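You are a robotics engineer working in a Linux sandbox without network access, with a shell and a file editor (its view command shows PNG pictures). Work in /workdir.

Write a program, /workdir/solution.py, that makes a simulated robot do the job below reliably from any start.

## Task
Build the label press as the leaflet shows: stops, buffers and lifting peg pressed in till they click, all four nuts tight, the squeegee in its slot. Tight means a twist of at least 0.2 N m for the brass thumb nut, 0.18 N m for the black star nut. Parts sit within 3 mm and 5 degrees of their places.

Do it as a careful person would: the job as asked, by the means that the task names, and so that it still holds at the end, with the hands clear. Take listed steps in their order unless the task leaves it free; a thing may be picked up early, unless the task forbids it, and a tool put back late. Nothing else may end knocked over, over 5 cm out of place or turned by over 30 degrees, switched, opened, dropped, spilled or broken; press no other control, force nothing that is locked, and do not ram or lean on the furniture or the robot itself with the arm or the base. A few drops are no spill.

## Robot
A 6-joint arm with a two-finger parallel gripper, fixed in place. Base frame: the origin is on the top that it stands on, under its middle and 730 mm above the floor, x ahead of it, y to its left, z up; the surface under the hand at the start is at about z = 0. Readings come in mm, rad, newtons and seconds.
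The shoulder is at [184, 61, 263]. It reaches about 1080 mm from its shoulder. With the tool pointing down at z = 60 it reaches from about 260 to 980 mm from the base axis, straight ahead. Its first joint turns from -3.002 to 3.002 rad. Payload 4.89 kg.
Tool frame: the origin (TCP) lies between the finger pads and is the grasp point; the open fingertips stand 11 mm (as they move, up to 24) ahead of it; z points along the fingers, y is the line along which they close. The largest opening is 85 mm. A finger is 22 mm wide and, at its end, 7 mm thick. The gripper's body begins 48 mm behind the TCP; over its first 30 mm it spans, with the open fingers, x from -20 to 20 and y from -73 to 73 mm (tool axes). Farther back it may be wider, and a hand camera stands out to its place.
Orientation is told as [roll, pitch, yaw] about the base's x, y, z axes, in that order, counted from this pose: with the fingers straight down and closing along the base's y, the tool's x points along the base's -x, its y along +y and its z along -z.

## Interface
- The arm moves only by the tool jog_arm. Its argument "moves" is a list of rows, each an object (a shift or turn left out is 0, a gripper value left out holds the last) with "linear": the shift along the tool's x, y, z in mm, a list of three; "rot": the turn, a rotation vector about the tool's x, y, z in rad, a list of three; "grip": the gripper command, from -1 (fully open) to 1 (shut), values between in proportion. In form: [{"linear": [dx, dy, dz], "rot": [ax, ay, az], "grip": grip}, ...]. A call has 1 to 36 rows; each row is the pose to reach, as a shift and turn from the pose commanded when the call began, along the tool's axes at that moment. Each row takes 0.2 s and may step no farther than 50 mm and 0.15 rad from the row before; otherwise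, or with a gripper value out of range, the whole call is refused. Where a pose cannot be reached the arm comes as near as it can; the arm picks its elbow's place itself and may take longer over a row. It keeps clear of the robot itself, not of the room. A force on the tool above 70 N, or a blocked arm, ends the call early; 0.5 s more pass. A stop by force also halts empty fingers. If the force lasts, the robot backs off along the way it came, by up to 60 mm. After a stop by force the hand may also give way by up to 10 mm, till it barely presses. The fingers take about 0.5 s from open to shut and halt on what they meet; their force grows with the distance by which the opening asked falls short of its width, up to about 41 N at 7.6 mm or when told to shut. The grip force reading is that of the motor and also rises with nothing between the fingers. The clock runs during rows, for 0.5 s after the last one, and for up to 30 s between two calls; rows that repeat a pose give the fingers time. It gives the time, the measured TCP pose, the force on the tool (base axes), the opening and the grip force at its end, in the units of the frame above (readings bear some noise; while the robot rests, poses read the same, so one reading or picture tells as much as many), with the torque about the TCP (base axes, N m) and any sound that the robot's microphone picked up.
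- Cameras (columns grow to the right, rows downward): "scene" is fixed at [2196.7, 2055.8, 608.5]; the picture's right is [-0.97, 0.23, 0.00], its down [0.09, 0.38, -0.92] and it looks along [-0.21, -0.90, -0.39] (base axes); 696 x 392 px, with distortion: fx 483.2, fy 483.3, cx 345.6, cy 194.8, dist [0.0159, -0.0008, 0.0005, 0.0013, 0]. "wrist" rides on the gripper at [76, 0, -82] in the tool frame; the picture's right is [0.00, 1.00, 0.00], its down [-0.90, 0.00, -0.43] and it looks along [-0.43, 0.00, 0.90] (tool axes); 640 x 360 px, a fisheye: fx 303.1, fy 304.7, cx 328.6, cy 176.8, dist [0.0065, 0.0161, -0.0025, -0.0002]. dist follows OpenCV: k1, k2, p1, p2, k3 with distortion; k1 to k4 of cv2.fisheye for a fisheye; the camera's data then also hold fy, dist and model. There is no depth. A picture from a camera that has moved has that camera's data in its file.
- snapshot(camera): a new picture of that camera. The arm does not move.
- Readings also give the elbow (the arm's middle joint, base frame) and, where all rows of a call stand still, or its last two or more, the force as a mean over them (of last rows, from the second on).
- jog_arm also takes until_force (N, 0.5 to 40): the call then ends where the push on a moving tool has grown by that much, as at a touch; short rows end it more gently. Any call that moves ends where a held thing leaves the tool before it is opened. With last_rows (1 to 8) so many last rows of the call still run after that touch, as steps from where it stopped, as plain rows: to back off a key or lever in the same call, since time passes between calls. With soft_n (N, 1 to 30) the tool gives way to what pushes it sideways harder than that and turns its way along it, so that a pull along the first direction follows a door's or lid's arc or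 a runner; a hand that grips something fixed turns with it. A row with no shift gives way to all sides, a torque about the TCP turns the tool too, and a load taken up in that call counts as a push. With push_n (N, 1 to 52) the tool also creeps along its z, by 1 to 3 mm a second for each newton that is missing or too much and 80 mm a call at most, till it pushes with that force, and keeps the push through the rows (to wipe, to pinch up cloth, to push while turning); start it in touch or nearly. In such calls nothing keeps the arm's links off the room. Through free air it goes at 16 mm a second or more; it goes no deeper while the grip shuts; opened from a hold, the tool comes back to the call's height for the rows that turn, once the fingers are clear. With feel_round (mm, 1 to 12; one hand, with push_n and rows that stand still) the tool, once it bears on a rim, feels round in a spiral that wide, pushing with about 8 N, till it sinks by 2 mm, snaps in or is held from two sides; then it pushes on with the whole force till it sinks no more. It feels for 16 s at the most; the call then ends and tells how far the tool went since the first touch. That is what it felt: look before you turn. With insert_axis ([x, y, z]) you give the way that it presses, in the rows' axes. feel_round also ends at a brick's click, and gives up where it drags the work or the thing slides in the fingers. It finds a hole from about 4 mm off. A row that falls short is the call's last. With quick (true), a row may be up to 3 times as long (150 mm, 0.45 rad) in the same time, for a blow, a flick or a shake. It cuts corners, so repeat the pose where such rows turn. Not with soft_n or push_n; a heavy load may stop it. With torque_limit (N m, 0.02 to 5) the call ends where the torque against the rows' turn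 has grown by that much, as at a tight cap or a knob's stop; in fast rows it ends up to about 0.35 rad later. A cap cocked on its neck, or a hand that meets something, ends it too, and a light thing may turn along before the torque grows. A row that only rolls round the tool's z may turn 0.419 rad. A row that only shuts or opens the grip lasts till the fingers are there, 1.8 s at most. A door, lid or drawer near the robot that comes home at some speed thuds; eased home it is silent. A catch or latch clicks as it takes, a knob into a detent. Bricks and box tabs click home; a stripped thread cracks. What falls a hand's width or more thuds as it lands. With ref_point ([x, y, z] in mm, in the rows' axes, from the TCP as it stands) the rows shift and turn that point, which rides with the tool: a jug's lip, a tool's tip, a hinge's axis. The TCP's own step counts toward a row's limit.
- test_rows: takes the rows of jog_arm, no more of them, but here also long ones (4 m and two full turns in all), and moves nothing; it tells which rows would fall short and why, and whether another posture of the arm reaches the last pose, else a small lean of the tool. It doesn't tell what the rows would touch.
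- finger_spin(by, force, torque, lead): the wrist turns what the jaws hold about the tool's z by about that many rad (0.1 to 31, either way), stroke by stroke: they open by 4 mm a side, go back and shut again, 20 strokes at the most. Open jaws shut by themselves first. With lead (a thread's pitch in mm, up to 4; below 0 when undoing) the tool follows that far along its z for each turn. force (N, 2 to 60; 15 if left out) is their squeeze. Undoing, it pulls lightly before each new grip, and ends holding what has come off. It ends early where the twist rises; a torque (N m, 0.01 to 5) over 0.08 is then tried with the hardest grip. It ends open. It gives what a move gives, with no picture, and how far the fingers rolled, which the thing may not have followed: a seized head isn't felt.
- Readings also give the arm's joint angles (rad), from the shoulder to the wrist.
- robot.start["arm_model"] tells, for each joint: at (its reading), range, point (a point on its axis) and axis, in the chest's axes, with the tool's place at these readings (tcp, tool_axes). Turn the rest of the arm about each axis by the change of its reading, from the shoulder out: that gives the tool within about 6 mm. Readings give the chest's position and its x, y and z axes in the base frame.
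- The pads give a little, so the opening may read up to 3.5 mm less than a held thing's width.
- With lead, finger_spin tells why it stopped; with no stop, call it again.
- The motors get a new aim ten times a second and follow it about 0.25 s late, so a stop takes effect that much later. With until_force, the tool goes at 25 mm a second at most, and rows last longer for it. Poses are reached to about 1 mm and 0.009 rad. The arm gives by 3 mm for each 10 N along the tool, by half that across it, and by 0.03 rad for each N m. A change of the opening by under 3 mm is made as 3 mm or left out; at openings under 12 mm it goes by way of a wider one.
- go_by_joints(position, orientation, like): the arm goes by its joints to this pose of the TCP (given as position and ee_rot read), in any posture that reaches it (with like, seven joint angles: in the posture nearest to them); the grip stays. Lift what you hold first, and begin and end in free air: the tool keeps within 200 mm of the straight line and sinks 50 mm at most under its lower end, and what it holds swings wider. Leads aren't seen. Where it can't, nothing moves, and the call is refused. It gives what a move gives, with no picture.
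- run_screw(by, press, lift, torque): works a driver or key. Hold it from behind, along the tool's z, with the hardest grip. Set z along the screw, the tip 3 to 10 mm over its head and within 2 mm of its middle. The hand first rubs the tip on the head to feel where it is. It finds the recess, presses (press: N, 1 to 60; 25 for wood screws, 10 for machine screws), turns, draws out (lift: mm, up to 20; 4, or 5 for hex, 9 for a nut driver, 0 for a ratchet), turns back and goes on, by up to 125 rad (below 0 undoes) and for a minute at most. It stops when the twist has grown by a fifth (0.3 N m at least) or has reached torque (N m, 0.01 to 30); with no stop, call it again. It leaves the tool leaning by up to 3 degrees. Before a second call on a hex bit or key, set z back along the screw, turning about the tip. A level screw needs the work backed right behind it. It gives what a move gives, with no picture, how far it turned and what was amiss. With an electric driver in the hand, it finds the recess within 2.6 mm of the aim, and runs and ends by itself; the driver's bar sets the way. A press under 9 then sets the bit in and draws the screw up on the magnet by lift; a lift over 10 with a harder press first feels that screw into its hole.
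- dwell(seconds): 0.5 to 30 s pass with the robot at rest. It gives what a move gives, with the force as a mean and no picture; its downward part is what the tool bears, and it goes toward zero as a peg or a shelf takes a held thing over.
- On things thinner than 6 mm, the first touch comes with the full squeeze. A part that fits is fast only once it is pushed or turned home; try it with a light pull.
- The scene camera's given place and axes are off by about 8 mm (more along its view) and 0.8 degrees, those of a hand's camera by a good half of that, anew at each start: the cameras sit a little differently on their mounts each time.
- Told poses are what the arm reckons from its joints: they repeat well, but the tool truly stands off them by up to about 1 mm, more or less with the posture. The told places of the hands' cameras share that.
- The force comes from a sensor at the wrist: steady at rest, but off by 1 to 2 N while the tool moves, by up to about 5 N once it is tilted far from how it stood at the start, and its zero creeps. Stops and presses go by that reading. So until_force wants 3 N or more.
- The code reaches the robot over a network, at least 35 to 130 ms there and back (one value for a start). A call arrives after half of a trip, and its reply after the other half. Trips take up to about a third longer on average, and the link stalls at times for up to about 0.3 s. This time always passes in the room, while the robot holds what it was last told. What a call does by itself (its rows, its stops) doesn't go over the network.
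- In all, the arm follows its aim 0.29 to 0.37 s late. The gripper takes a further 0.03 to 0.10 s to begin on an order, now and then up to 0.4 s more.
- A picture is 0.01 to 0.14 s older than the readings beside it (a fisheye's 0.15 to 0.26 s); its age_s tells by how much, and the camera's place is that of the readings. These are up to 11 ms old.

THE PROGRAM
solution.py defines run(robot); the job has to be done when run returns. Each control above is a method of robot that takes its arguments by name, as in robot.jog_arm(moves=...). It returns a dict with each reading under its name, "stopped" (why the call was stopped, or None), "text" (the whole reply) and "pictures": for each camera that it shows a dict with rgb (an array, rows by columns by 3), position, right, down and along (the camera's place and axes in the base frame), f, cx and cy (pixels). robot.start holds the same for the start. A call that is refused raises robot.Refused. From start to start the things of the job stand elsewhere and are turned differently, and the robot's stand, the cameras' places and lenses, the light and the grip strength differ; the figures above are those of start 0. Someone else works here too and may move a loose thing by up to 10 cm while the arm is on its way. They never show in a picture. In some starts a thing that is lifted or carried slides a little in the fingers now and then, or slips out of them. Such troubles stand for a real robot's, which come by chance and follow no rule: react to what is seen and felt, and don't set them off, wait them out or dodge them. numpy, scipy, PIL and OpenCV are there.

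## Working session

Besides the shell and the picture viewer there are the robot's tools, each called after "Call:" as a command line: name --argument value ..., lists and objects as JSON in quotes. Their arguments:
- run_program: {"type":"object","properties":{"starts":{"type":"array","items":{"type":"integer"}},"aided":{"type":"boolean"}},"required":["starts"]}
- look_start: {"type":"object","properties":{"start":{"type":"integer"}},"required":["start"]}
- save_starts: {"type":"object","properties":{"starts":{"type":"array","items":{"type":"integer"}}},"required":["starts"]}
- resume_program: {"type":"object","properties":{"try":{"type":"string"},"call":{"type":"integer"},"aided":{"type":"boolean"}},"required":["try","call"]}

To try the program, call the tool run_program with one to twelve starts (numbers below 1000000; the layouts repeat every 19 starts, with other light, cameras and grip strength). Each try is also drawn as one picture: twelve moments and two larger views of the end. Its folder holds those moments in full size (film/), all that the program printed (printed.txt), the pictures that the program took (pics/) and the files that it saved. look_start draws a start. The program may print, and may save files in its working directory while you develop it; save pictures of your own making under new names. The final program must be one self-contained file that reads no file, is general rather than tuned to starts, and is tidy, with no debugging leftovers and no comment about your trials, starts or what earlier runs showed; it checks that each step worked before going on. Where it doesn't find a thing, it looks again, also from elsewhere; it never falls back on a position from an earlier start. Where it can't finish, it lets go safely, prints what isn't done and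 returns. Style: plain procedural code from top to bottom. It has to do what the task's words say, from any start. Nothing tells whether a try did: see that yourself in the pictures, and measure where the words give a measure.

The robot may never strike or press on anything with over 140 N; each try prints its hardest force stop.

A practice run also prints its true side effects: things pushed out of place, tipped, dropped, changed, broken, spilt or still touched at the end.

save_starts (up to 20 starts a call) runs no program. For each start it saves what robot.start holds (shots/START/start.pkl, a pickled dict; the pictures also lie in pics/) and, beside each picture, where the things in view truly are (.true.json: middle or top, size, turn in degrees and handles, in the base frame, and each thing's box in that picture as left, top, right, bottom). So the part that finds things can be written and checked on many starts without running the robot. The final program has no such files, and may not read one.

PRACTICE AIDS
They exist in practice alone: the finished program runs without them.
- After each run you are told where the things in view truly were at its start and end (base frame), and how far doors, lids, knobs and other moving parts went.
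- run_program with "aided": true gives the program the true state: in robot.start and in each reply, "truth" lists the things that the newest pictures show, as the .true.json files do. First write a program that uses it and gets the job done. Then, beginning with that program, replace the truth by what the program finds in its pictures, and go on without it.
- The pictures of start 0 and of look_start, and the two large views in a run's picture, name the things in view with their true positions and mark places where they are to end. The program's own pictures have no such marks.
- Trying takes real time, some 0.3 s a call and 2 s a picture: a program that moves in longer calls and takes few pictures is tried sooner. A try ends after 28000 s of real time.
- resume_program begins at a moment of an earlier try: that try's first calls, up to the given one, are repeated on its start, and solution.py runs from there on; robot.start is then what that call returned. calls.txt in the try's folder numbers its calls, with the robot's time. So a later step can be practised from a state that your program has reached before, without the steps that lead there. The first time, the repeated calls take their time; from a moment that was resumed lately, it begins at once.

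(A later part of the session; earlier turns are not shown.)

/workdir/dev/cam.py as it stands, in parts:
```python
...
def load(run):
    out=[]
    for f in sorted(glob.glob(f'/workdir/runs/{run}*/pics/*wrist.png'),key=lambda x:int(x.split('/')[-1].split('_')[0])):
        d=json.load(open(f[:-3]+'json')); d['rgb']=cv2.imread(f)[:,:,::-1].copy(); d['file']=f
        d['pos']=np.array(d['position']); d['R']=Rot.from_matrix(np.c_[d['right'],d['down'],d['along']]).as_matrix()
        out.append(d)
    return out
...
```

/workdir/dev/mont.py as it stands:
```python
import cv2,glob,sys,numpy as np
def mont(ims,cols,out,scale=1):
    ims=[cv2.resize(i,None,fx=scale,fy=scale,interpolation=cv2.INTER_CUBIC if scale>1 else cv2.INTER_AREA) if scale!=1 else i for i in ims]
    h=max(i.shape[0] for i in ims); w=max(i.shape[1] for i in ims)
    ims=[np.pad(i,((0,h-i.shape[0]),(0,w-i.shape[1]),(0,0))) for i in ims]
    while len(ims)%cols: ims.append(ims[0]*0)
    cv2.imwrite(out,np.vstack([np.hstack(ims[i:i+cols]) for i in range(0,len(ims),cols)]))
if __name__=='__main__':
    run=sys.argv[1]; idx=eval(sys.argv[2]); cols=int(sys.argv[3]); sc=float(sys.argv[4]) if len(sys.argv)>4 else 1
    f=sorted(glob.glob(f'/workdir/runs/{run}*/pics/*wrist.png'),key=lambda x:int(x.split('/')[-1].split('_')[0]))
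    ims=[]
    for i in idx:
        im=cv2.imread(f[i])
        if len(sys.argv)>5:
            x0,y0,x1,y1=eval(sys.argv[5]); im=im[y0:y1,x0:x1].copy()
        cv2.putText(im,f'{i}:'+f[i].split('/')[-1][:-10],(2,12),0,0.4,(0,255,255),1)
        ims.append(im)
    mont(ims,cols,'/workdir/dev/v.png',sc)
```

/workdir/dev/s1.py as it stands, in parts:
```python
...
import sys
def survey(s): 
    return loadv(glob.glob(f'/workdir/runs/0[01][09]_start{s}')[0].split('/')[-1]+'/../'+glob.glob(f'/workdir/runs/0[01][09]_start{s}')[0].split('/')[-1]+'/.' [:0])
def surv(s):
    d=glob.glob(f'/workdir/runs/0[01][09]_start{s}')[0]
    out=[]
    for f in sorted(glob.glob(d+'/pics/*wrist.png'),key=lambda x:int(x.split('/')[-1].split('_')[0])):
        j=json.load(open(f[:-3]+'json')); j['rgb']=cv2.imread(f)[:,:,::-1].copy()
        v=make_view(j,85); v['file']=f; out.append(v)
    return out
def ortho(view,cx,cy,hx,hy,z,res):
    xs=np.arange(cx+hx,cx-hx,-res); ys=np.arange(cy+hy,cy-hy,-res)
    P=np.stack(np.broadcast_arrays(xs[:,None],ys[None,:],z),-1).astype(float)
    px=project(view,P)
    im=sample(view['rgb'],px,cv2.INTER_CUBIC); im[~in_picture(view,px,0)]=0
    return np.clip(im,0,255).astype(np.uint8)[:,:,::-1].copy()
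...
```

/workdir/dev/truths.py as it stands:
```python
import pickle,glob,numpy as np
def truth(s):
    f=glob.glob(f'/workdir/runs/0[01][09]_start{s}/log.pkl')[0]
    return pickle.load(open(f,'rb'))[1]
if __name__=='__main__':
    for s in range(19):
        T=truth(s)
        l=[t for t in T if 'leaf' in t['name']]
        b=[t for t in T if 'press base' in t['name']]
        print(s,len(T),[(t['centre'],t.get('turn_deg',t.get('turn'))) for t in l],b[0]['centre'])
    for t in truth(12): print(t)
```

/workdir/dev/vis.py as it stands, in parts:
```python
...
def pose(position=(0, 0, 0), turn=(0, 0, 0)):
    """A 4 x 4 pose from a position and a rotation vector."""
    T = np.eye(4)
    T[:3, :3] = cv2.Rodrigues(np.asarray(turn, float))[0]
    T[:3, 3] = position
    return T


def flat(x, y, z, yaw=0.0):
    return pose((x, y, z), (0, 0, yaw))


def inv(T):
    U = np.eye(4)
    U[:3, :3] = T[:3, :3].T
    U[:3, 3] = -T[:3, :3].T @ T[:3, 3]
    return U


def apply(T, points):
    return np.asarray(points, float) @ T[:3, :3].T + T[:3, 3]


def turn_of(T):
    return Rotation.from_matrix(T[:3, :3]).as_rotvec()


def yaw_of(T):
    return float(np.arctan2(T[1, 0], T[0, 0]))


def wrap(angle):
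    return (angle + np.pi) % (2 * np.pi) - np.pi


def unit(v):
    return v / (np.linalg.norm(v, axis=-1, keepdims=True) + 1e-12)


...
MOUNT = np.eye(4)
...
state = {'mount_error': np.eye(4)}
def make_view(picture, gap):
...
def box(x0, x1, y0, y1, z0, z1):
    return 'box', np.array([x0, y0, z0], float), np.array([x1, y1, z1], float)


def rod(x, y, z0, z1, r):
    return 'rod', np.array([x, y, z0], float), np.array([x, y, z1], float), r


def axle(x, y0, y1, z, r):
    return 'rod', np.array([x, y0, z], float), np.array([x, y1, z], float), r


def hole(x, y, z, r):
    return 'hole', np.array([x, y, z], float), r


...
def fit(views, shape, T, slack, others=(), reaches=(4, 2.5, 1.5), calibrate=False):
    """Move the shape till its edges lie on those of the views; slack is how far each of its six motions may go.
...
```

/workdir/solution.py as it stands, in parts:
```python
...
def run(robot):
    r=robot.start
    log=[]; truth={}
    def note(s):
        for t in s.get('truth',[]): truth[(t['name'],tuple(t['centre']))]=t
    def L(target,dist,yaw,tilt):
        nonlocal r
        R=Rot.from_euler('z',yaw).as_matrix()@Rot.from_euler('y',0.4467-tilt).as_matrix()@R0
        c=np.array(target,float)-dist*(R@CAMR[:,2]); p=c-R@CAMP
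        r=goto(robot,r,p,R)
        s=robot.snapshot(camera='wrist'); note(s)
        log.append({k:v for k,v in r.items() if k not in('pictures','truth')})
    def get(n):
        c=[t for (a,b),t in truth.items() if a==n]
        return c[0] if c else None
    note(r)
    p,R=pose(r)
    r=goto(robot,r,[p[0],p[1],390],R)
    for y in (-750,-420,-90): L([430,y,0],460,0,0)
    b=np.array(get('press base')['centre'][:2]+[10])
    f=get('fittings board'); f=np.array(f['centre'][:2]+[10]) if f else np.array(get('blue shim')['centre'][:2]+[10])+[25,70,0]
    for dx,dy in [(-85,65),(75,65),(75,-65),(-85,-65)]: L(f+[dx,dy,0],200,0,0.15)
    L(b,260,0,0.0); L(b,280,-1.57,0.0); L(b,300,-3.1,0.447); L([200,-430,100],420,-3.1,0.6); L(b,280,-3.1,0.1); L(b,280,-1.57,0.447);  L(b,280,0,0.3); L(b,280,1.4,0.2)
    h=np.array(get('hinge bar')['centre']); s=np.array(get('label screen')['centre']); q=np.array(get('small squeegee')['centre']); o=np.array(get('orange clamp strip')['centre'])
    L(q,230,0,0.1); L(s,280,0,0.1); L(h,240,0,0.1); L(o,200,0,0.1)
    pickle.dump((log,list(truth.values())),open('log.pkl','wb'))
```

View /workdir/dev/v.png

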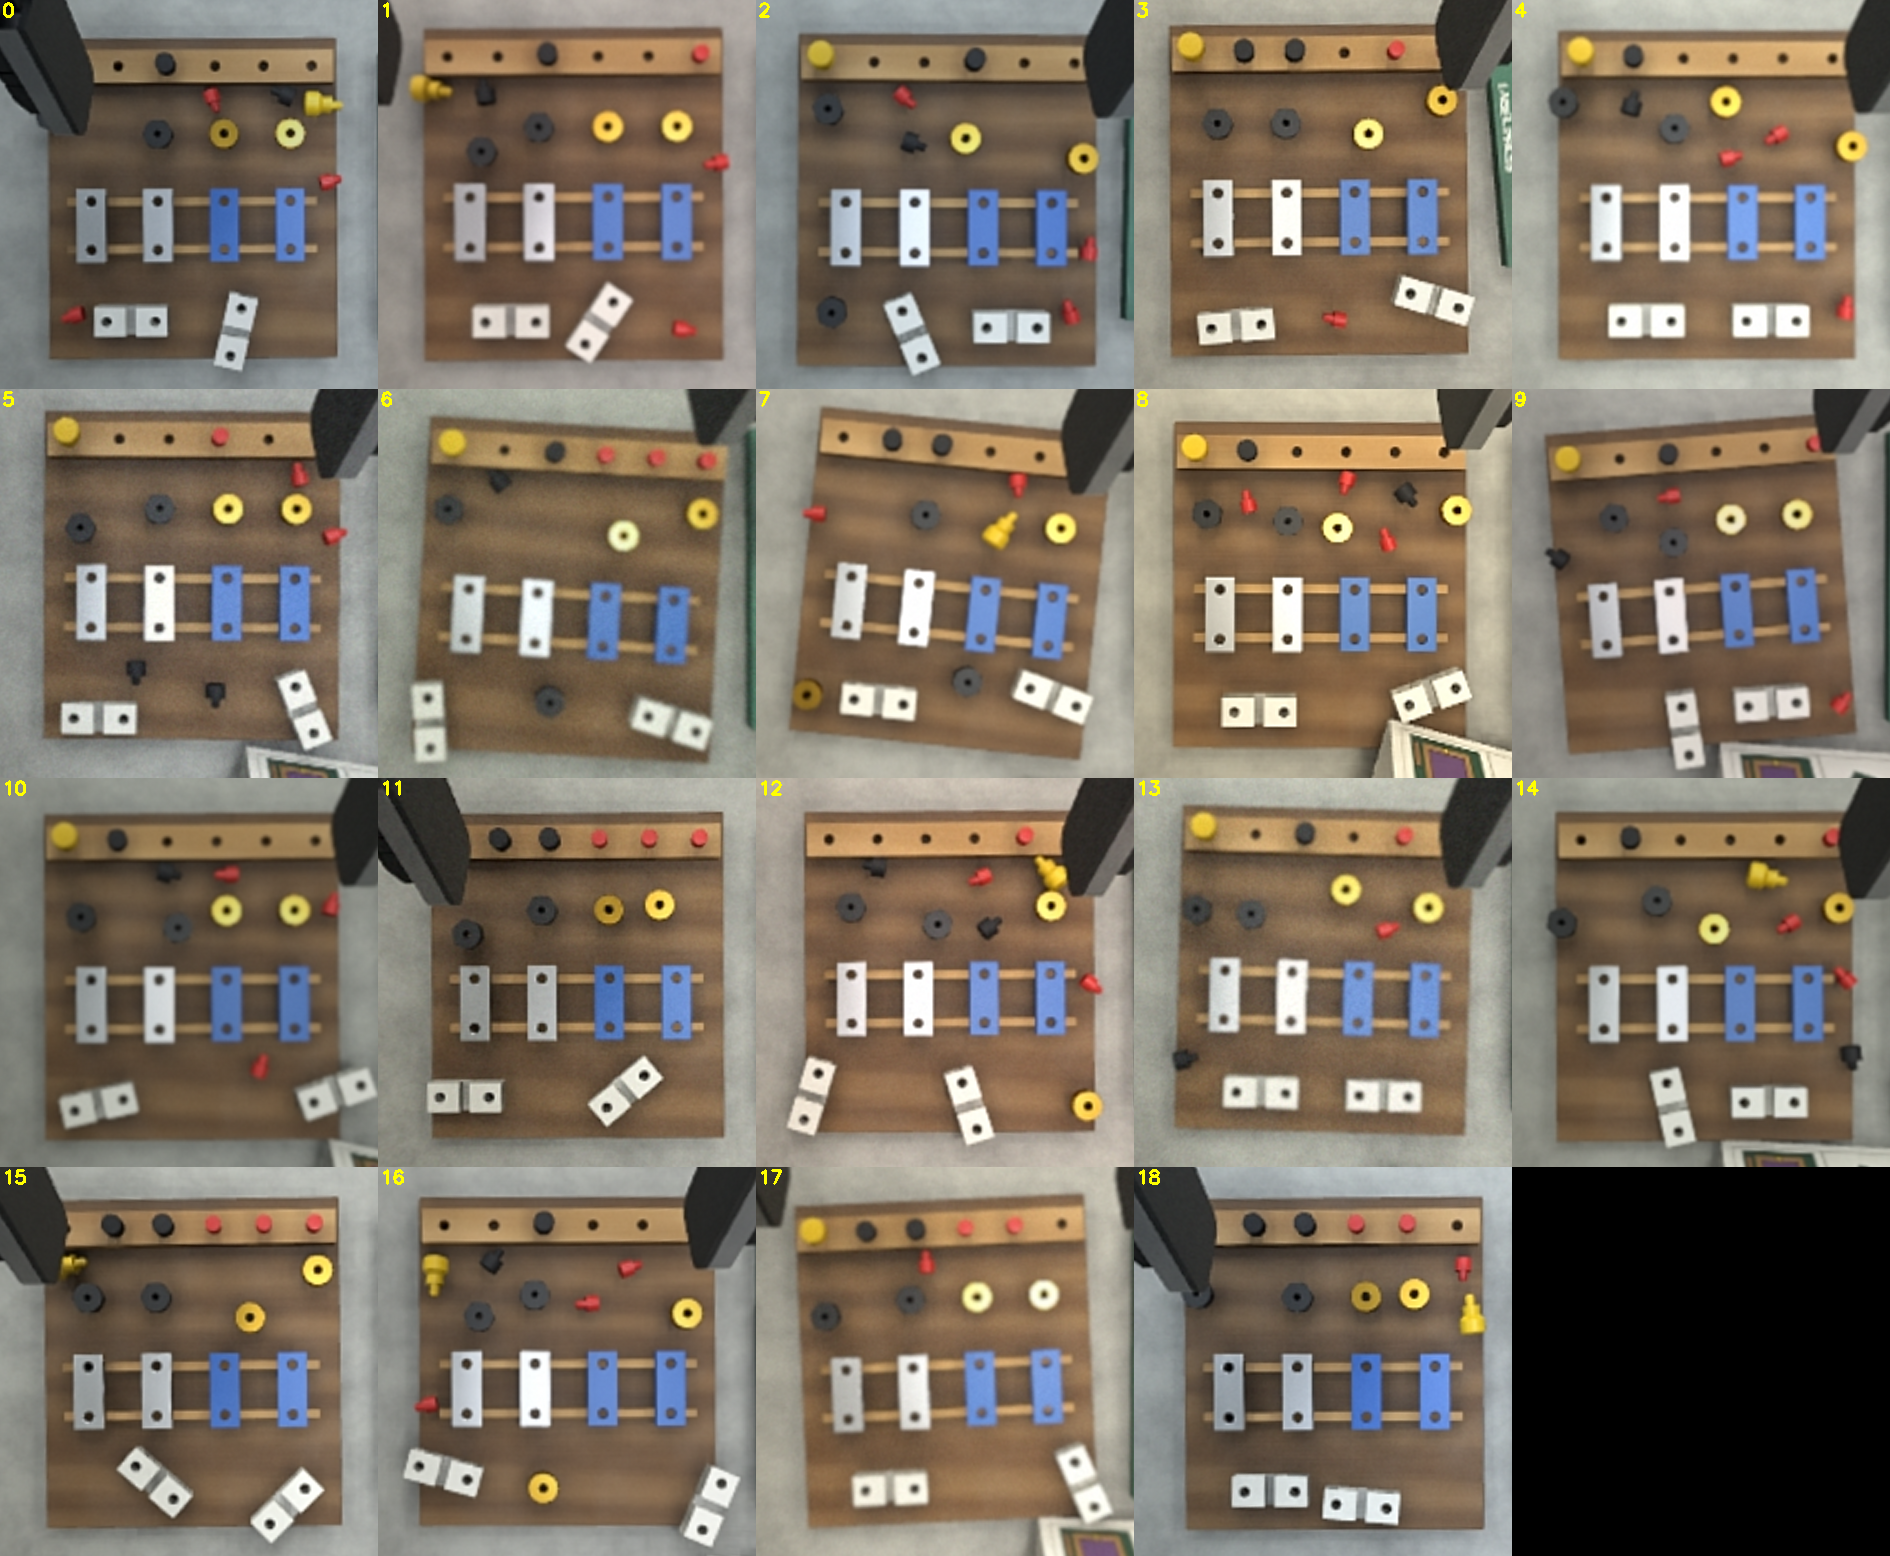

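```bash
cd /workdir/dev; python3 - <<'E'
import re
s=open('s1.py').read()
s=s[:s.index('def survey')]+s[s.index('def surv(s)'):]
open('s1.py','w').write(s)
E
cat > s2.py <<'E'
from s1 import *
from truths import truth
ims=[]
for s in range(19):
    V=surv(s); T=truth(s)
    c=[t['centre'] for t in T if t['name']=='label screen'][0]
    im=ortho(V[1],425,c[1]+40,240,215,14,1.15); cv2.putText(im,str(s),(2,16),0,0.6,(0,255,255),2); ims.append(im)
mont(ims,5,'v.png')
E
python3 s2.py
```

```text
(no output)
```

View /workdir/dev/v.png

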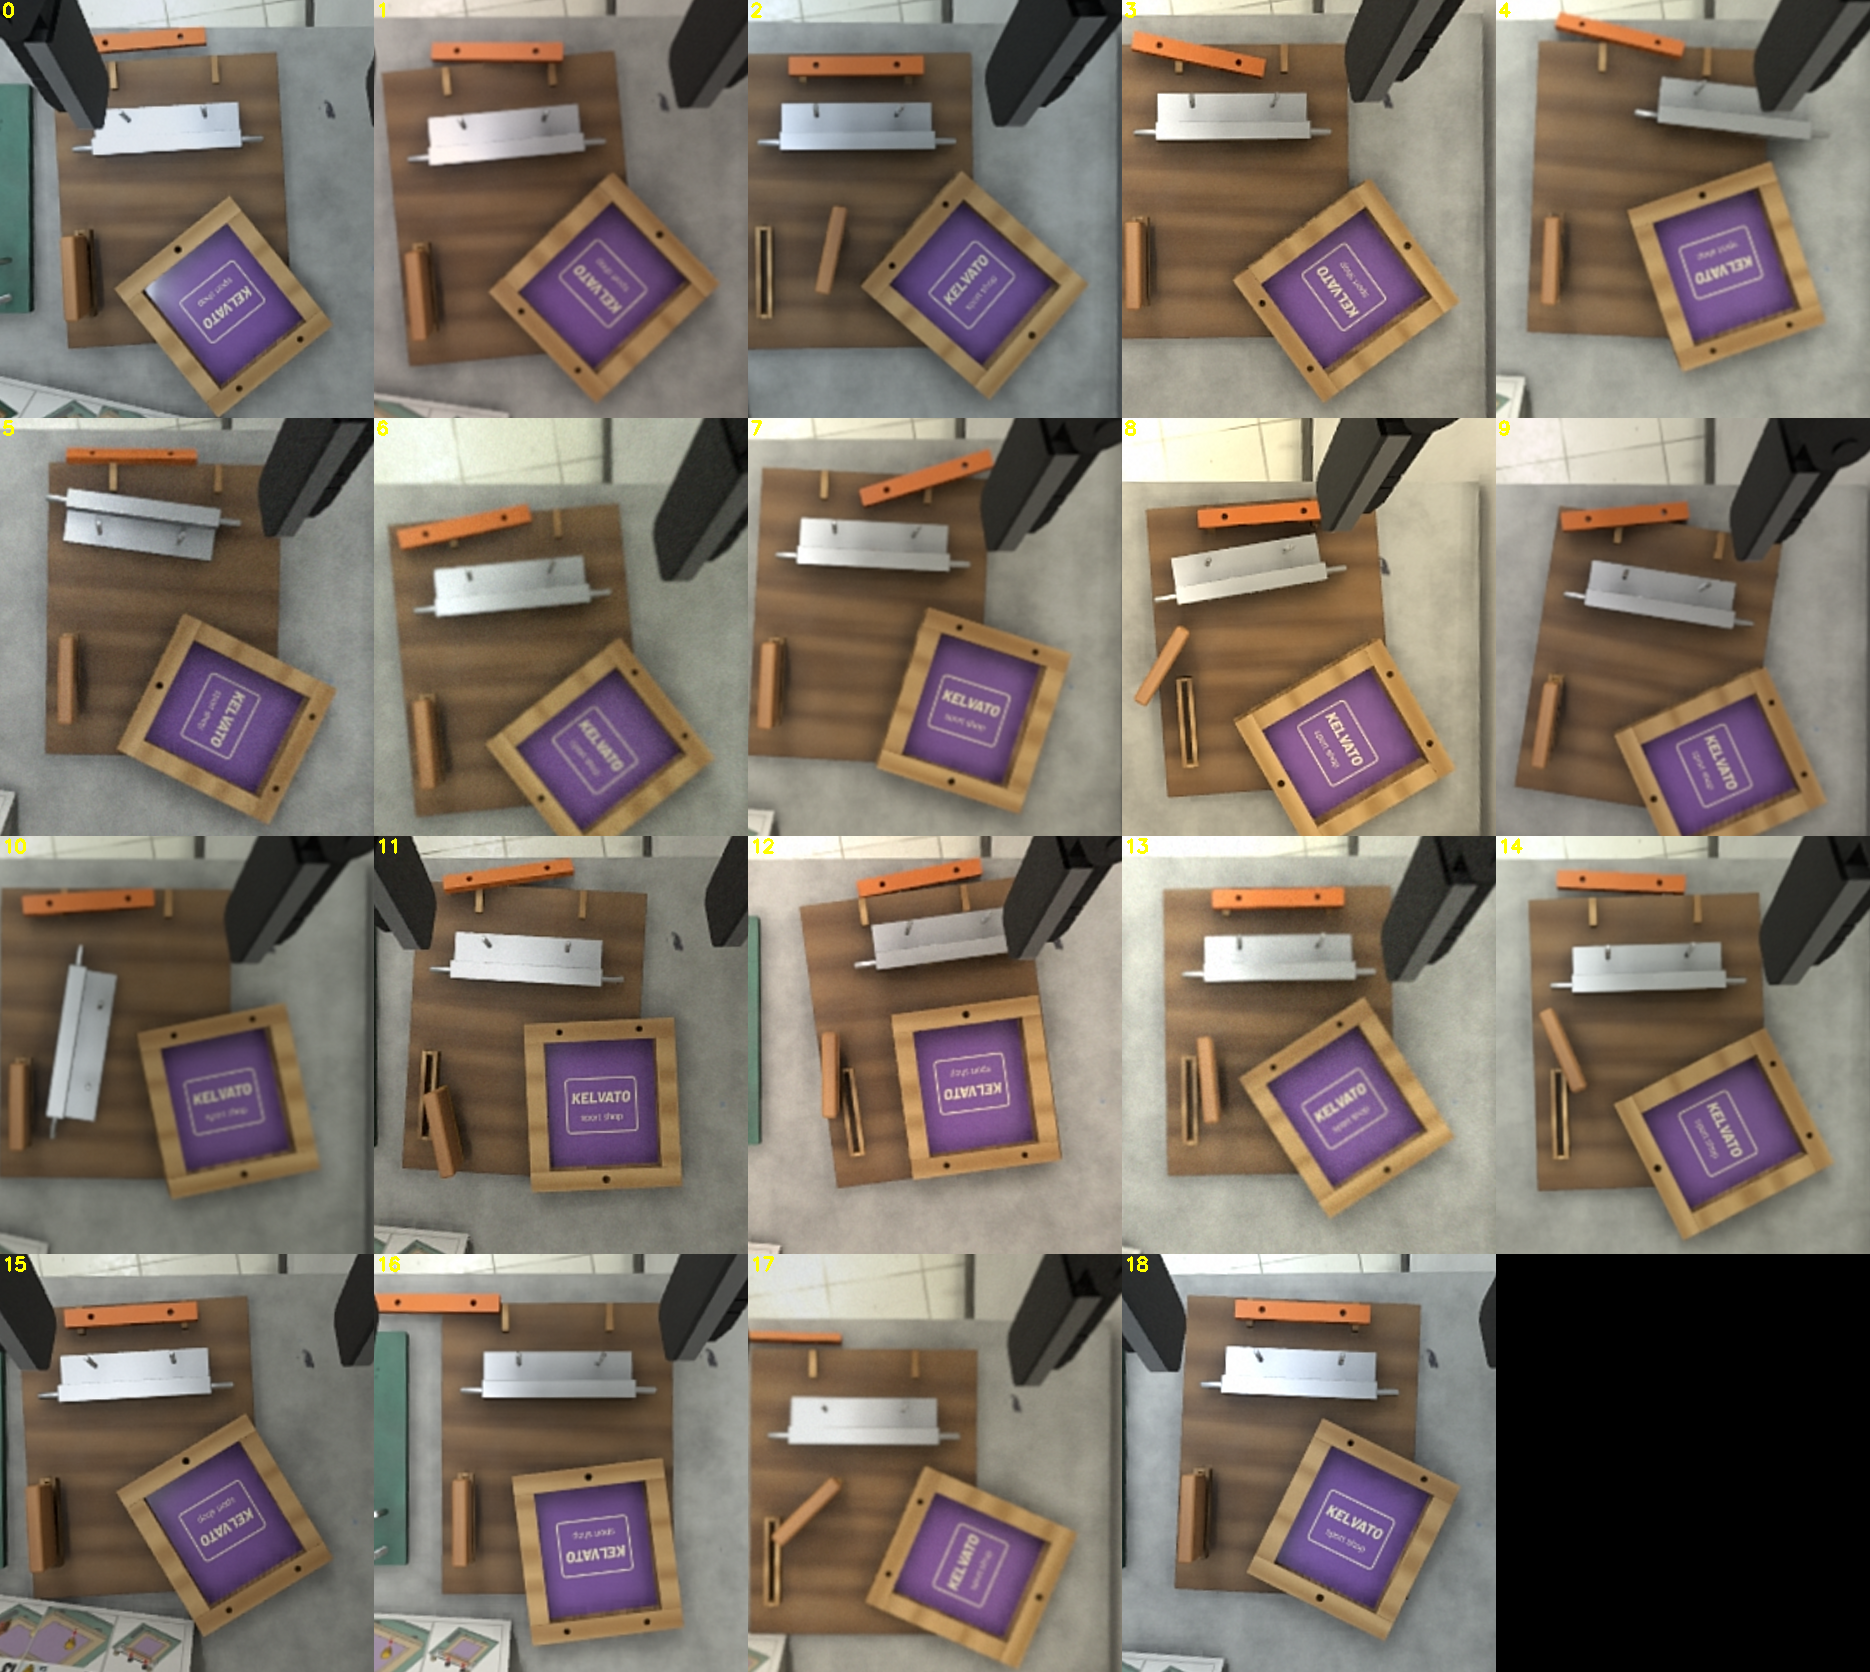

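```bash
cd /workdir/dev; python3 - <<'E'
import pickle,numpy as np
for s in range(19):
    r=pickle.load(open(f'../shots/{s}/start.pkl','rb'))
    m=r['arm_model']
    if s==0: print(r.keys()); print(m)
    print(s,r['chest position'],r['position'],r['joint angles'],[j['point'] for j in (m['joints'] if isinstance(m,dict) else m)][:2])
from truths import truth
for s in range(19):
    print(s,[(t['centre'],t['yaw'],t['size']) for t in truth(s) if 'leaf' in t['name']],[(t['centre'][2],t['foot_top_z'],t['tilt']) for t in truth(s) if 'yellow' in t['name']],[(t['centre'],t['yaw'],t['tilt']) for t in truth(s) if 'strip' in t['name']][:1])
E
```

```text
dict_keys(['stopped', 'text', 'time', 'position', 'ee_rot', 'contact_force', 'moment', 'finger_gap', 'grip_force', 'joint angles', 'elbow', 'chest position', 'chest axes', 'pictures', 'arm_model'])
{'at': [-1.11439, 0.27646, 0.0, 1.79507, 2.0731, 1.56975, -1.11527], 'range': [[-2.96706, 2.96706], [-1.65806, 1.95477], [0.0, 0.0], [0.03491, 2.86234], [-1.15192, 4.76475], [-2.96706, 2.96706], [-3.05433, 3.05433]], 'point': [[60.0, 0.0, 0.0], [183.9, 60.8, 0.0], [183.9, 60.8, 0.0], [117.4, -101.0, 408.9], [268.9, -409.7, 220.8], [382.9, -353.8, 220.8], [427.2, -443.6, 120.9]], 'axis': [[0.0, 0.0, 1.0], [0.8977, 0.4407, 0.0], [0.0, 0.0, 0.0], [0.8977, 0.4407, 0.0], [-0.8977, -0.4407, 0.0], [-0.4407, 0.8977, -0.0016], [0.0017, -0.001, -1.0]], 'slides': [False, False, False, False, False, False, False], 'tcp': [427.4, -443.8, -21.1], 'tool_axes': [[-1.0, -0.0008, -0.0017], [-0.0008, 1.0, -0.001], [0.0017, -0.001, -1.0]]}Traceback (most recent call last):
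  File "<stdin>", line 6, in <module>
KeyError: 'joints'
```

```bash
cd /workdir/dev; python3 - <<'E'
import pickle,numpy as np
from truths import truth
for s in range(19):
    r=pickle.load(open(f'../shots/{s}/start.pkl','rb'))
    m=r['arm_model']
    print(s,r['chest position'],m['point'][0],round(np.linalg.norm(np.subtract(m['tcp'],m['point'][6])),1),[(t['centre'],t['yaw'],t['size']) for t in truth(s) if 'leaf' in t['name']],[(t['foot_top_z'],t['tilt']) for t in truth(s) if 'yellow' in t['name']],[(t['centre'],t['yaw'],t['tilt']) for t in truth(s) if 'strip' in t['name']][:1])
E
```

```text
0 [0.0, 0.0, 263.0] [60.0, 0.0, 0.0] 142.0 [] [([8.0, 33.0], 93)] [([632.0, -597.0, 4.0], 95.0, 180)]
1 [-0.0, 0.1, 262.9] [60.0, 0.0, 0.0] 142.0 [([125.0, -469.0, 133.0], 81.0, [420.0, 193.0, 265.0])] [] [([603.0, -678.0, 14.0], 87.0, 10)]
2 [-0.0, 0.0, 262.9] [60.0, 0.0, 0.0] 142.0 [([132.0, -389.0, 133.0], 91.0, [420.0, 193.0, 265.0])] [] [([590.0, -727.0, 21.0], 91.0, 0)]
3 [0.1, 0.1, 263.0] [60.0, 0.0, 0.0] 142.1 [] [([11.0, 45.0], 0)] [([594.0, -702.0, 19.0], 79.0, 5)]
4 [-0.1, 0.3, 262.9] [60.0, 0.0, 0.0] 142.1 [([141.0, -408.0, 133.0], 88.0, [420.0, 193.0, 265.0])] [] [([626.0, -730.0, 11.0], -105.0, 16)]
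5 [-0.0, -0.2, 263.0] [60.0, 0.0, 0.0] 142.0 [] [] [([614.0, -739.0, 9.0], -91.0, 35)]
6 [0.0, 0.1, 263.1] [60.0, 0.0, 0.0] 142.1 [([83.0, -455.0, 133.0], 85.0, [420.0, 193.0, 265.0])] [([11.0, 45.0], 0)] [([542.0, -691.0, 20.0], 104.0, 5)]
7 [0.1, -0.2, 262.9] [60.0, 0.0, 0.0] 142.0 [([125.0, -407.0, 133.0], 86.0, [420.0, 193.0, 265.0])] [([8.0, 32.0], 93)] [([594.0, -798.0, 21.0], 105.0, 6)]
8 [-1.5, -0.0, 263.0] [60.0, 0.0, 0.0] 142.1 [([112.0, -370.0, 138.0], 74.0, [420.0, 193.0, 265.0])] [] [([555.0, -774.0, 21.0], 94.0, 0)]
9 [0.0, 0.2, 263.2] [60.0, 0.0, 0.0] 142.0 [([126.0, -362.0, 133.0], 86.0, [420.0, 193.0, 265.0])] [] [([555.0, -743.0, 21.0], 98.0, 9)]
10 [0.1, -0.1, 263.0] [60.0, 0.0, 0.0] 142.1 [([143.0, -437.0, 133.0], 78.0, [420.0, 193.0, 265.0])] [] [([591.0, -707.0, 19.0], 96.0, 5)]
11 [-0.0, 0.1, 263.1] [60.0, 0.0, 0.0] 142.1 [([125.0, -356.0, 133.0], 85.0, [420.0, 193.0, 265.0])] [] [([623.0, -624.0, 16.0], -80.0, 24)]
12 [0.1, -0.1, 263.0] [60.0, 0.0, 0.0] 142.0 [([106.0, -370.0, 133.0], 85.0, [420.0, 193.0, 265.0])] [([-1.0, 38.0], 76)] [([624.0, -756.0, 4.0], -80.0, 0)]
13 [0.1, 0.1, 262.9] [60.0, 0.0, 0.0] 142.1 [([120.0, -377.0, 133.0], 80.0, [420.0, 193.0, 265.0])] [([11.0, 45.0], 0)] [([589.0, -761.0, 21.0], 91.0, 0)]
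14 [0.0, -0.3, 263.2] [60.0, 0.0, 0.0] 142.1 [] [] [([620.0, -741.0, 4.0], 87.0, 0)]
15 [-0.1, 0.1, 262.9] [60.0, 0.0, 0.0] 142.0 [] [([8.0, 32.0], 93)] [([595.0, -617.0, 21.0], 93.0, 0)]
16 [0.0, -0.0, 263.1] [60.0, 0.0, 0.0] 142.1 [([156.0, -469.0, 133.0], 87.0, [420.0, 193.0, 265.0])] [] [([609.0, -599.0, 12.0], 87.0, 6)]
17 [0.1, 0.3, 263.0] [60.0, 0.0, 0.0] 142.1 [([133.0, -383.0, 133.0], 87.0, [420.0, 193.0, 265.0])] [] [([574.0, -587.0, 10.0], -91.0, 90)]
18 [-0.1, 0.0, 263.2] [60.0, 0.0, 0.0] 142.0 [] [([8.0, 32.0], 93)] [([596.0, -672.0, 21.0], 87.0, 0)]
```

```bash
cd /workdir/dev; cat > mot.py <<'E'
from vis import *
# ---------------------------------------------------------------- arm

DOWN = np.diag([-1.0, 1, -1, 1])


def hand_pose(position, yaw, lean=0.0):
    """The tool with its fingers down, turned by yaw and leaning about the line along which they close."""
    return flat(*position, yaw) @ pose(turn=(0, lean, 0)) @ DOWN


def shifted(T, shift):
    return pose(shift) @ T


def arm_at(T):
    """The wrist's last joint angle and the arm's links, as (end, end, radius), with the tool at T; None if out of reach."""
    along = T[:3, 2]
    wrist3 = T[:3, 3] - 242 * along
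    foot = np.array([60.0, 0, 263])
    dx, dy, _ = wrist3 - foot
    if np.hypot(dx, dy) < 200:
        return None
    swing = np.arctan2(dy, dx) - np.arcsin(134 / np.hypot(dx, dy))
    out = np.array([np.cos(swing), np.sin(swing), 0])
    side = np.cross(Z, out)
    link = unit(np.cross(along, side))
    wrist2 = wrist3 - 100 * link
    wrist1 = wrist2 - 127 * side
    far, high = (wrist1 - foot) @ out, wrist1[2] - foot[2]
    span = np.hypot(far, high)
    if not 150 < span < 800 or far < 60:
        return None
    rise = np.arctan2(high, far) + np.arccos((425 ** 2 + span ** 2 - 392 ** 2) / (2 * 425 * span))
    elbow = foot + 7 * side + 425 * (np.cos(rise) * out + np.sin(rise) * Z)
    roll = np.arctan2(np.cross(-link, T[:3, 0]) @ along, -link @ T[:3, 0])
    return roll, [(elbow, wrist1, 40), (wrist1 - 20 * side, wrist2, 42), (wrist2 - 10 * link, wrist3 + 10 * link, 42),
                  (wrist3 - 20 * along, wrist3 + 100 * along, 42)]


def tool():
    reading = state['reading']
    T = np.eye(4)
    T[:3, :3] = Rotation.from_euler('xyz', reading['ee_rot']).as_matrix()
    T[:3, 3] = reading['position']
    return T @ DOWN


def call(control, **arguments):
    state['reading'] = getattr(state['robot'], control)(**arguments)
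    return state['reading']


def row(move):
    return {'linear': move[:3, 3].tolist(), 'rot': turn_of(move).tolist()}


def lean_and_yaw(T):
    """Split a tool's orientation into a lean (a level rotation vector) and a yaw that the wrist can reach."""
    axis = np.cross(-Z, T[:3, 2])
    lean = unit(axis) * np.arctan2(np.linalg.norm(axis), -T[2, 2])
    yaw = yaw_of(pose(turn=-lean) @ T @ DOWN)
    arm = arm_at(T)
    middle = np.arctan2(T[1, 3], T[0, 3] - 60) - 0.3 - (arm[0] if arm else 0)
    return lean, middle + wrap(yaw - middle)


def path(start, end, pace=45.0):
    (lean0, yaw0), (lean1, yaw1) = lean_and_yaw(start), lean_and_yaw(end)
    turn = np.hypot(np.linalg.norm(lean1 - lean0), yaw1 - yaw0)
    count = int(np.ceil(max(np.linalg.norm(end[:3, 3] - start[:3, 3]) / pace, turn / 0.135, 1)))
    return [pose(start[:3, 3] + t * (end[:3, 3] - start[:3, 3]), lean0 + t * (lean1 - lean0))
            @ flat(0, 0, 0, yaw0 + t * (yaw1 - yaw0)) @ DOWN for t in np.arange(1, count + 1) / count]


def go(*targets, pace=45.0, rest=2, **options):
    """Move through the targets in straight lines; tells why the move was stopped, or None."""
    poses = [tool()]
    for target in targets:
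        poses += path(poses[-1], target, pace)
    poses += [poses[-1]] * rest
    for first in range(0, len(poses) - 1, 36):
        rows = [row(inv(poses[first]) @ T) for T in poses[first + 1:first + 37]]
        if call('jog_arm', moves=rows, **options)['stopped']:
            return state['reading']['stopped']
    return None


def settle(target):
    """Go to a pose and make up for what the arm falls short."""
    stopped = go(target)
    for _ in range(3):
        miss = inv(tool()) @ target
        if stopped or (np.linalg.norm(miss[:3, 3]) < 0.7 and np.linalg.norm(turn_of(miss)) < 0.008):
            break
        stopped = go(target)
    return stopped


def set_gap(gap):
    grip = float(np.clip(1 - gap / 42.5, -1, 1))
    return call('jog_arm', moves=[{'grip': grip}] * 2)['finger_gap']


def look():
    picture = state['robot'].snapshot(camera='wrist')['pictures']['wrist']
    return make_view(picture, state['reading']['finger_gap'])


def camera_on(point, distance, yaw, lean):
    """The tool pose from which the camera looks at a point."""
    T = hand_pose((0, 0, 0), yaw, lean)
    return shifted(T, point - apply(T @ MOUNT, distance * Z))
E
cat > shapes.py <<'E'
from vis import *
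DECK=14.0
BASE=[box(-135,135,-125,125,2,DECK),box(-20,75,-45,45,DECK,24),box(14.3,112.3,98,116,DECK,28)]
for k in (-1,1):
    BASE+=[box(-68,-53.5,*sorted((k*54.7,k*75.3)),DECK,18),rod(-117,k*101,DECK,52,3.8),rod(-73,k*101,DECK,44.5,3.8)]
BASE+=[hole(*c,DECK,4.05) for c in [(-28,-25),(-28,25),(30,-53),(104,-60),(104,60)]]
def plate(h,r=4.65): return [box(-33,33,-13,13,0,h),hole(-22,0,h,r),hole(22,0,h,r)]
SH={'base':BASE,'shim':plate(5),'keeper':plate(8),
'block':[box(-33,-4.5,-13,13,0,14.5),box(4.5,33,-13,13,0,14.5),box(-4.5,4.5,-13,13,0,5.5),hole(-22,0,14.5,4.65),hole(22,0,14.5,4.65)],
'stop':[rod(0,0,0,11,7),rod(0,0,-9,0,3.8)],'buffer':[rod(0,0,0,13,9),rod(0,0,-9,0,3.8)],
'peg':[rod(0,0,12,24,11),rod(0,0,0,12,7.7),rod(0,0,-10,0,3.8)],
'brass':[rod(0,0,6,16,12.8),rod(0,0,0,6,7),hole(0,0,16,4.15)],
'star':[rod(0,0,6,16,12.3),rod(0,0,0,6,7),hole(0,0,16,3.15)],
'bar':[box(-10,10,-85,85,0,20),box(10,45,-85,85,0,8),rod(31,-45,8,44,3),rod(31,45,8,44,3),axle(0,85,111,10.3,4),axle(0,-111,-85,10.3,4)],
'screen':[box(-95,-73,-85,85,0,18),box(73,95,-85,85,0,18),box(-73,73,-85,-63,0,18),box(-73,73,63,85,0,18),hole(-84,-45,18,3.6),hole(-84,45,18,3.6),hole(84,0,18,4.1)],
'strip':[box(-10,10,-75,75,0,8),hole(0,-45,8,3.55),hole(0,45,8,3.55)],
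'squeegee':[box(-45,45,-8,8,18,58),box(-45,45,-2.5,2.5,0,18)]}
E
cat > xp.py <<'E'
from mot import *
from shapes import *
import pickle
np.set_printoptions(precision=2,suppress=True,linewidth=200)
NAME={'base':'press base','shim':'blue shim','keeper':'keeper plate','block':'white bearing block','stop':'red lay stop','buffer':'black buffer','peg':'yellow lifting peg','brass':'brass thumb nut','star':'black star nut','bar':'hinge bar','screen':'label screen','strip':'orange clamp strip','squeegee':'small squeegee'}
def begin(robot):
    state['robot']=robot; state['reading']=robot.start
    global call
def tlook():
    s=state['robot'].snapshot(camera='wrist')
    v=make_view(s['pictures']['wrist'],state['reading']['finger_gap']); v['truth']=s.get('truth',[])
    return v
def tpose(t,kind):
    c=np.array(t['centre'],float); yaw=np.radians(t['yaw']-90)
    off={'base':(0,0,26),'shim':(0,0,2.5),'keeper':(0,0,4),'block':(0,0,7.3),'stop':(0,0,1),'buffer':(0,0,2),'peg':(0,0,7),'brass':(0,0,8),'star':(0,0,8),'bar':(17.5,0,22),'screen':(0,0,9),'strip':(0,0,4),'squeegee':(0,0,29)}[kind]
    return flat(*c,yaw)@pose(-np.array(off,float))
def tfind(v,kind,near=None):
    c=[t for t in v['truth'] if t['name']==NAME[kind]]
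    if near is not None: c.sort(key=lambda t:np.linalg.norm(np.array(t['centre'][:2])-near[:2]))
    return tpose(c[0],kind) if c else None
def say(tag,text=False):
    r=state['reading']
    print(tag,'t',r['time'],r['position'],r['ee_rot'],'F',r['contact_force'],'M',r['moment'],'gap',r['finger_gap'],r['grip_force'],'|',r['stopped'])
    if text: print('   >>',[l for l in r['text'].split('\n') if l.split(':')[0] not in ('time','position','ee_rot','contact_force','moment','finger_gap','grip_force','joint angles','elbow','chest position','chest axes') and not l.startswith('joints allow')])
LEVEL=[20,20,0.01,1e-4,1e-4,0.2]
def calibrate(B):
    views=[]
    for yaw,lean,d in [(0,0.447,260),(-1.57,0.447,280),(-3.0,0,300),(-3.0,0.35,280),(-1.57,0,280),(0,0.15,280),(1.2,0.25,280)]:
        go(camera_on(B[:3,3]+[0,0,10],d,yaw,lean)); views.append(tlook())
    B,q=fit(views,BASE,B,LEVEL,reaches=(12,8,5,3,2,1.5),calibrate=True)
    print('cal',state['mount_error'][:3,3],turn_of(state['mount_error'])*1000,'base',B[:3,3],yaw_of(B),q)
    return B
def up(z=160):
    T=tool(); go(shifted(T,[0,0,max(0,z-T[2,3])]))
def over(T,z=160): return shifted(T,[0,0,z-T[2,3]])
E
cat > ../solution.py <<'E'
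import sys; sys.path.insert(0,'/workdir/dev')
from xp import *
def run(robot):
    begin(robot)
    up(390)
    go(camera_on(np.array([430,-330,0.]),460,0,0.447))
    v=tlook(); B=calibrate(tfind(v,'base'))
    pickle.dump((B,state['mount_error']),open('/workdir/dev/cal.pkl','wb'))
    say('cal')
    go(camera_on(np.array([562,-149,30.]),200,0,0.3)); v=tlook()
    P=tfind(v,'stop',np.array([562,-149])); P,q=fit([v],SH['stop'],P,LEVEL); print(P[:3,3],q)
    set_gap(30)
    G=hand_pose(P[:3,3]+[0,0,2+24],0)
    go(over(G,100)); settle(shifted(G,[0,0,15])); say('pre'); v=tlook()
    go(G); say('at'); set_gap(0); say('grip',True)
    go(over(G,100)); say('lifted',True); v=tlook()
    H=inv(G)@P
    Pn,q=fit([v],SH['stop'],v['tool']@H,[3,3,3,.1,.1,.1]); H2=inv(v['tool'])@Pn; print('in hand',H[:3,3],H2[:3,3],turn_of(inv(H)@H2),q)
    Q=B@pose((-28,25,14))
    G=Q@inv(flat(0,0,0,0)@pose(H2[:3,3]*[1,1,1]))
    G=hand_pose(Q[:3,3],0)@pose(-H2[:3,3])
    go(over(G,100)); settle(shifted(G,[0,0,14])); say('hover'); print(G[:3,3]); v=tlook()
    go(shifted(G,[0,0,-3]),pace=2,rest=0,until_force=5); say('touch',True); tlook()
    for k in range(6):
        call('jog_arm',moves=[{'linear':[0,0,2]},{'linear':[0,0,2]},{'linear':[0,0,2]}]); say('push',True)
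    tlook()
    set_gap(30); go(over(G,100)); v=tlook(); print([t for t in v['truth'] if 'stop' in t['name']])
E
```

```text
(no output)
```

Call:
run_program --starts '[15]' --aided true

```text
start 15: the program ran to its end; ended at 57 s after 42 calls; force stops 0; side effects: none; picture: runs/011_start15/film.png
truly, at the start (base frame, mm): press base middle [442.0, -339.0, 26.0], turned 90.0 degrees; blue shim middle [417.0, -129.0, 20.0], turned 90.0 degrees; white bearing block middle [314.0, -123.0, 16.0], turned 45.0 degrees; keeper plate middle [417.0, -9.0, 21.0], turned 90.0 degrees; blue shim middle [417.0, -69.0, 20.0], turned 90.0 degrees; white bearing block middle [336.0, -6.0, 16.0], turned -42.0 degrees; keeper plate middle [417.0, 51.0, 21.0], turned 90.0 degrees; hinge bar middle [528.0, -620.0, 31.0], turned 93.0 degrees; label screen middle [357.0, -720.0, 18.0], turned 121.0 degrees; orange clamp strip middle [595.0, -617.0, 21.0], turned 93.0 degrees; small squeegee middle [360.0, -523.0, 38.0], turned 93.0 degrees; red lay stop middle [562.0, -149.0, 22.0], turned 90.0 degrees; red lay stop middle [562.0, -105.0, 22.0], turned 90.0 degrees; red lay stop middle [562.0, -61.0, 22.0], turned 90.0 degrees; black buffer middle [562.0, -17.0, 23.0], turned 90.0 degrees; black buffer middle [562.0, 27.0, 23.0], turned 90.0 degrees
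truly, at the end (base frame, mm): press base middle [442.0, -339.0, 26.0], turned 90.0 degrees; blue shim middle [417.0, -129.0, 20.0], turned 90.0 degrees; white bearing block middle [314.0, -123.0, 16.0], turned 45.0 degrees; keeper plate middle [417.0, -9.0, 21.0], turned 90.0 degrees; blue shim middle [417.0, -69.0, 20.0], turned 90.0 degrees; white bearing block middle [336.0, -6.0, 16.0], turned -42.0 degrees; keeper plate middle [417.0, 51.0, 21.0], turned 90.0 degrees; hinge bar middle [528.0, -620.0, 31.0], turned 93.0 degrees; label screen middle [357.0, -720.0, 18.0], turned 121.0 degrees; orange clamp strip middle [595.0, -617.0, 21.0], turned 93.0 degrees; small squeegee middle [360.0, -523.0, 38.0], turned 93.0 degrees; red lay stop middle [414.0, -314.0, 16.0], turned 91.0 degrees; red lay stop middle [562.0, -105.0, 22.0], turned 90.0 degrees; red lay stop middle [562.0, -61.0, 22.0], turned 90.0 degrees; black buffer middle [562.0, -17.0, 23.0], turned 90.0 degrees; black buffer middle [562.0, 27.0, 23.0], turned 90.0 degrees
] M [-0.05, 0.0, 0.02] gap 30.3 0.1 | None
at t 35.9 [561.5, -149.4, 47.7] [0.002, 0.002, 0.0] F [-0.2, 0.2, 0.4] M [-0.03, -0.02, 0.01] gap 30.3 0.1 | None
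grip t 37.3 [561.4, -149.4, 47.8] [0.001, -0.007, 0.0] F [-0.1, 0.1, 0.4] M [-0.01, -0.02, 0.0] gap 14.1 35.7 | None
   >> ['mean force: [-0.2, 0.1, 0.23]']
lifted t 38.9 [561.9, -149.6, 99.8] [0.002, 0.002, 0.0] F [-0.5, -0.3, -0.5] M [0.03, -0.06, -0.02] gap 14.1 35.7 | None
   >> ['mean force: [-0.49, 0.0, -0.15]']
in hand [ 0.  0. 26.] [-0.5   0.3  27.53] [ 0.    0.06 -0.  ] 0.7027027027027027
hover t 42.7 [412.8, -314.9, 56.1] [-0.002, -0.005, 0.0] F [-0.3, -0.2, 0.2] M [0.02, -0.05, 0.01] gap 14.1 36.2 | None
[ 412.62 -314.69   41.53]
touch t 44.8 [412.9, -314.6, 47.9] [-0.002, -0.005, 0.002] F [-0.4, 0.2, 0.7] M [-0.01, -0.05, 0.0] gap 14.1 35.6 | stopped in row 7: the force on the tool changed by as much as was asked; the commanded pose now lies on the row's line, as far along as the tool got
   >> ["stopped in row 7: the force on the tool changed by as much as was asked; the commanded pose now lies on the row's line, as far along as the tool got"]
push t 46.3 [413.1, -314.7, 47.9] [0.0, 0.002, 0.002] F [-0.7, 0.9, 6.4] M [0.09, -0.06, 0.0] gap 14.1 36.1 | None
   >> ['mean force: [-0.75, 1.11, 5.58]']
push t 47.6 [413.1, -314.7, 47.9] [0.0, 0.002, 0.002] F [-2.3, 2.5, 11.4] M [-0.03, -0.1, 0.03] gap 14.1 35.4 | None
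   >> ['mean force: [-2.07, 2.5, 11.27]']
push t 49.0 [413.1, -314.7, 47.9] [0.0, 0.0, 0.002] F [-3.0, 3.4, 17.5] M [0.22, -0.1, -0.02] gap 14.1 36.2 | None
   >> ['mean force: [-3.11, 3.78, 16.92]']
push t 50.4 [413.1, -314.7, 47.9] [0.0, 0.0, 0.002] F [-3.7, 3.6, 21.6] M [0.31, -0.13, -0.05] gap 14.1 35.7 | None
   >> ['mean force: [-4.08, 4.99, 22.39]']
push t 51.8 [413.1, -314.7, 47.9] [0.0, -0.002, 0.001] F [-5.1, 5.0, 27.7] M [0.34, -0.17, -0.04] gap 14.1 36.0 | None
   >> ['mean force: [-5.11, 6.23, 27.95]']
push t 53.1 [413.1, -314.7, 47.9] [0.0, -0.004, 0.001] F [-6.0, 5.0, 32.4] M [0.33, -0.17, -0.03] gap 14.1 35.6 | None
   >> ['mean force: [-6.16, 7.4, 33.52]']
[{'name': 'red lay stop', 'centre': [414.0, -314.0, 16.0], 'size': [14.0, 14.0, 20.0], 'yaw': 91.0, 'tilt': 0, 'foot_top_z': [6.0, 26.0]}, {'name': 'red lay stop', 'centre': [562.0, -105.0, 22.0], 'size': [14.0, 14.0, 20.0], 'yaw': 90.0, 'tilt': 0, 'foot_top_z': [12.0, 32.0]}, {'name': 'red lay stop', 'centre': [562.0, -61.0, 22.0], 'size': [14.0, 14.0, 20.0], 'yaw': 90.0, 'tilt': 0, 'foot_top_z': [12.0, 32.0]}]
```

```bash
cd /workdir; head -5 runs/011_start15/printed.txt; python3 dev/mont.py 011_start15 "[10,11,12,13,14,15]" 3 2 "200,30,460,230"
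```

```text
cal [-1.14  0.25 -1.02] [2.32 4.45 9.13] base [ 441.15 -339.35   -0.  ] 0.0014302166745055562 0.8495530012771392
cal t 25.9 [441.2, -339.6, 186.6] [0.005, 0.248, 1.201] F [-1.1, -0.5, -0.4] M [0.05, -0.15, 0.02] gap 85.1 0.1 | None
[ 561.56 -149.61   21.  ] 0.88
pre t 34.5 [561.2, -149.4, 61.9] [0.002, 0.002, 0.0] F [0.0, 0.3, 0.2] M [-0.05, 0.0, 0.02] gap 30.3 0.1 | None
at t 35.9 [561.5, -149.4, 47.7] [0.002, 0.002, 0.0] F [-0.2, 0.2, 0.4] M [-0.03, -0.02, 0.01] gap 30.3 0.1 | None
```

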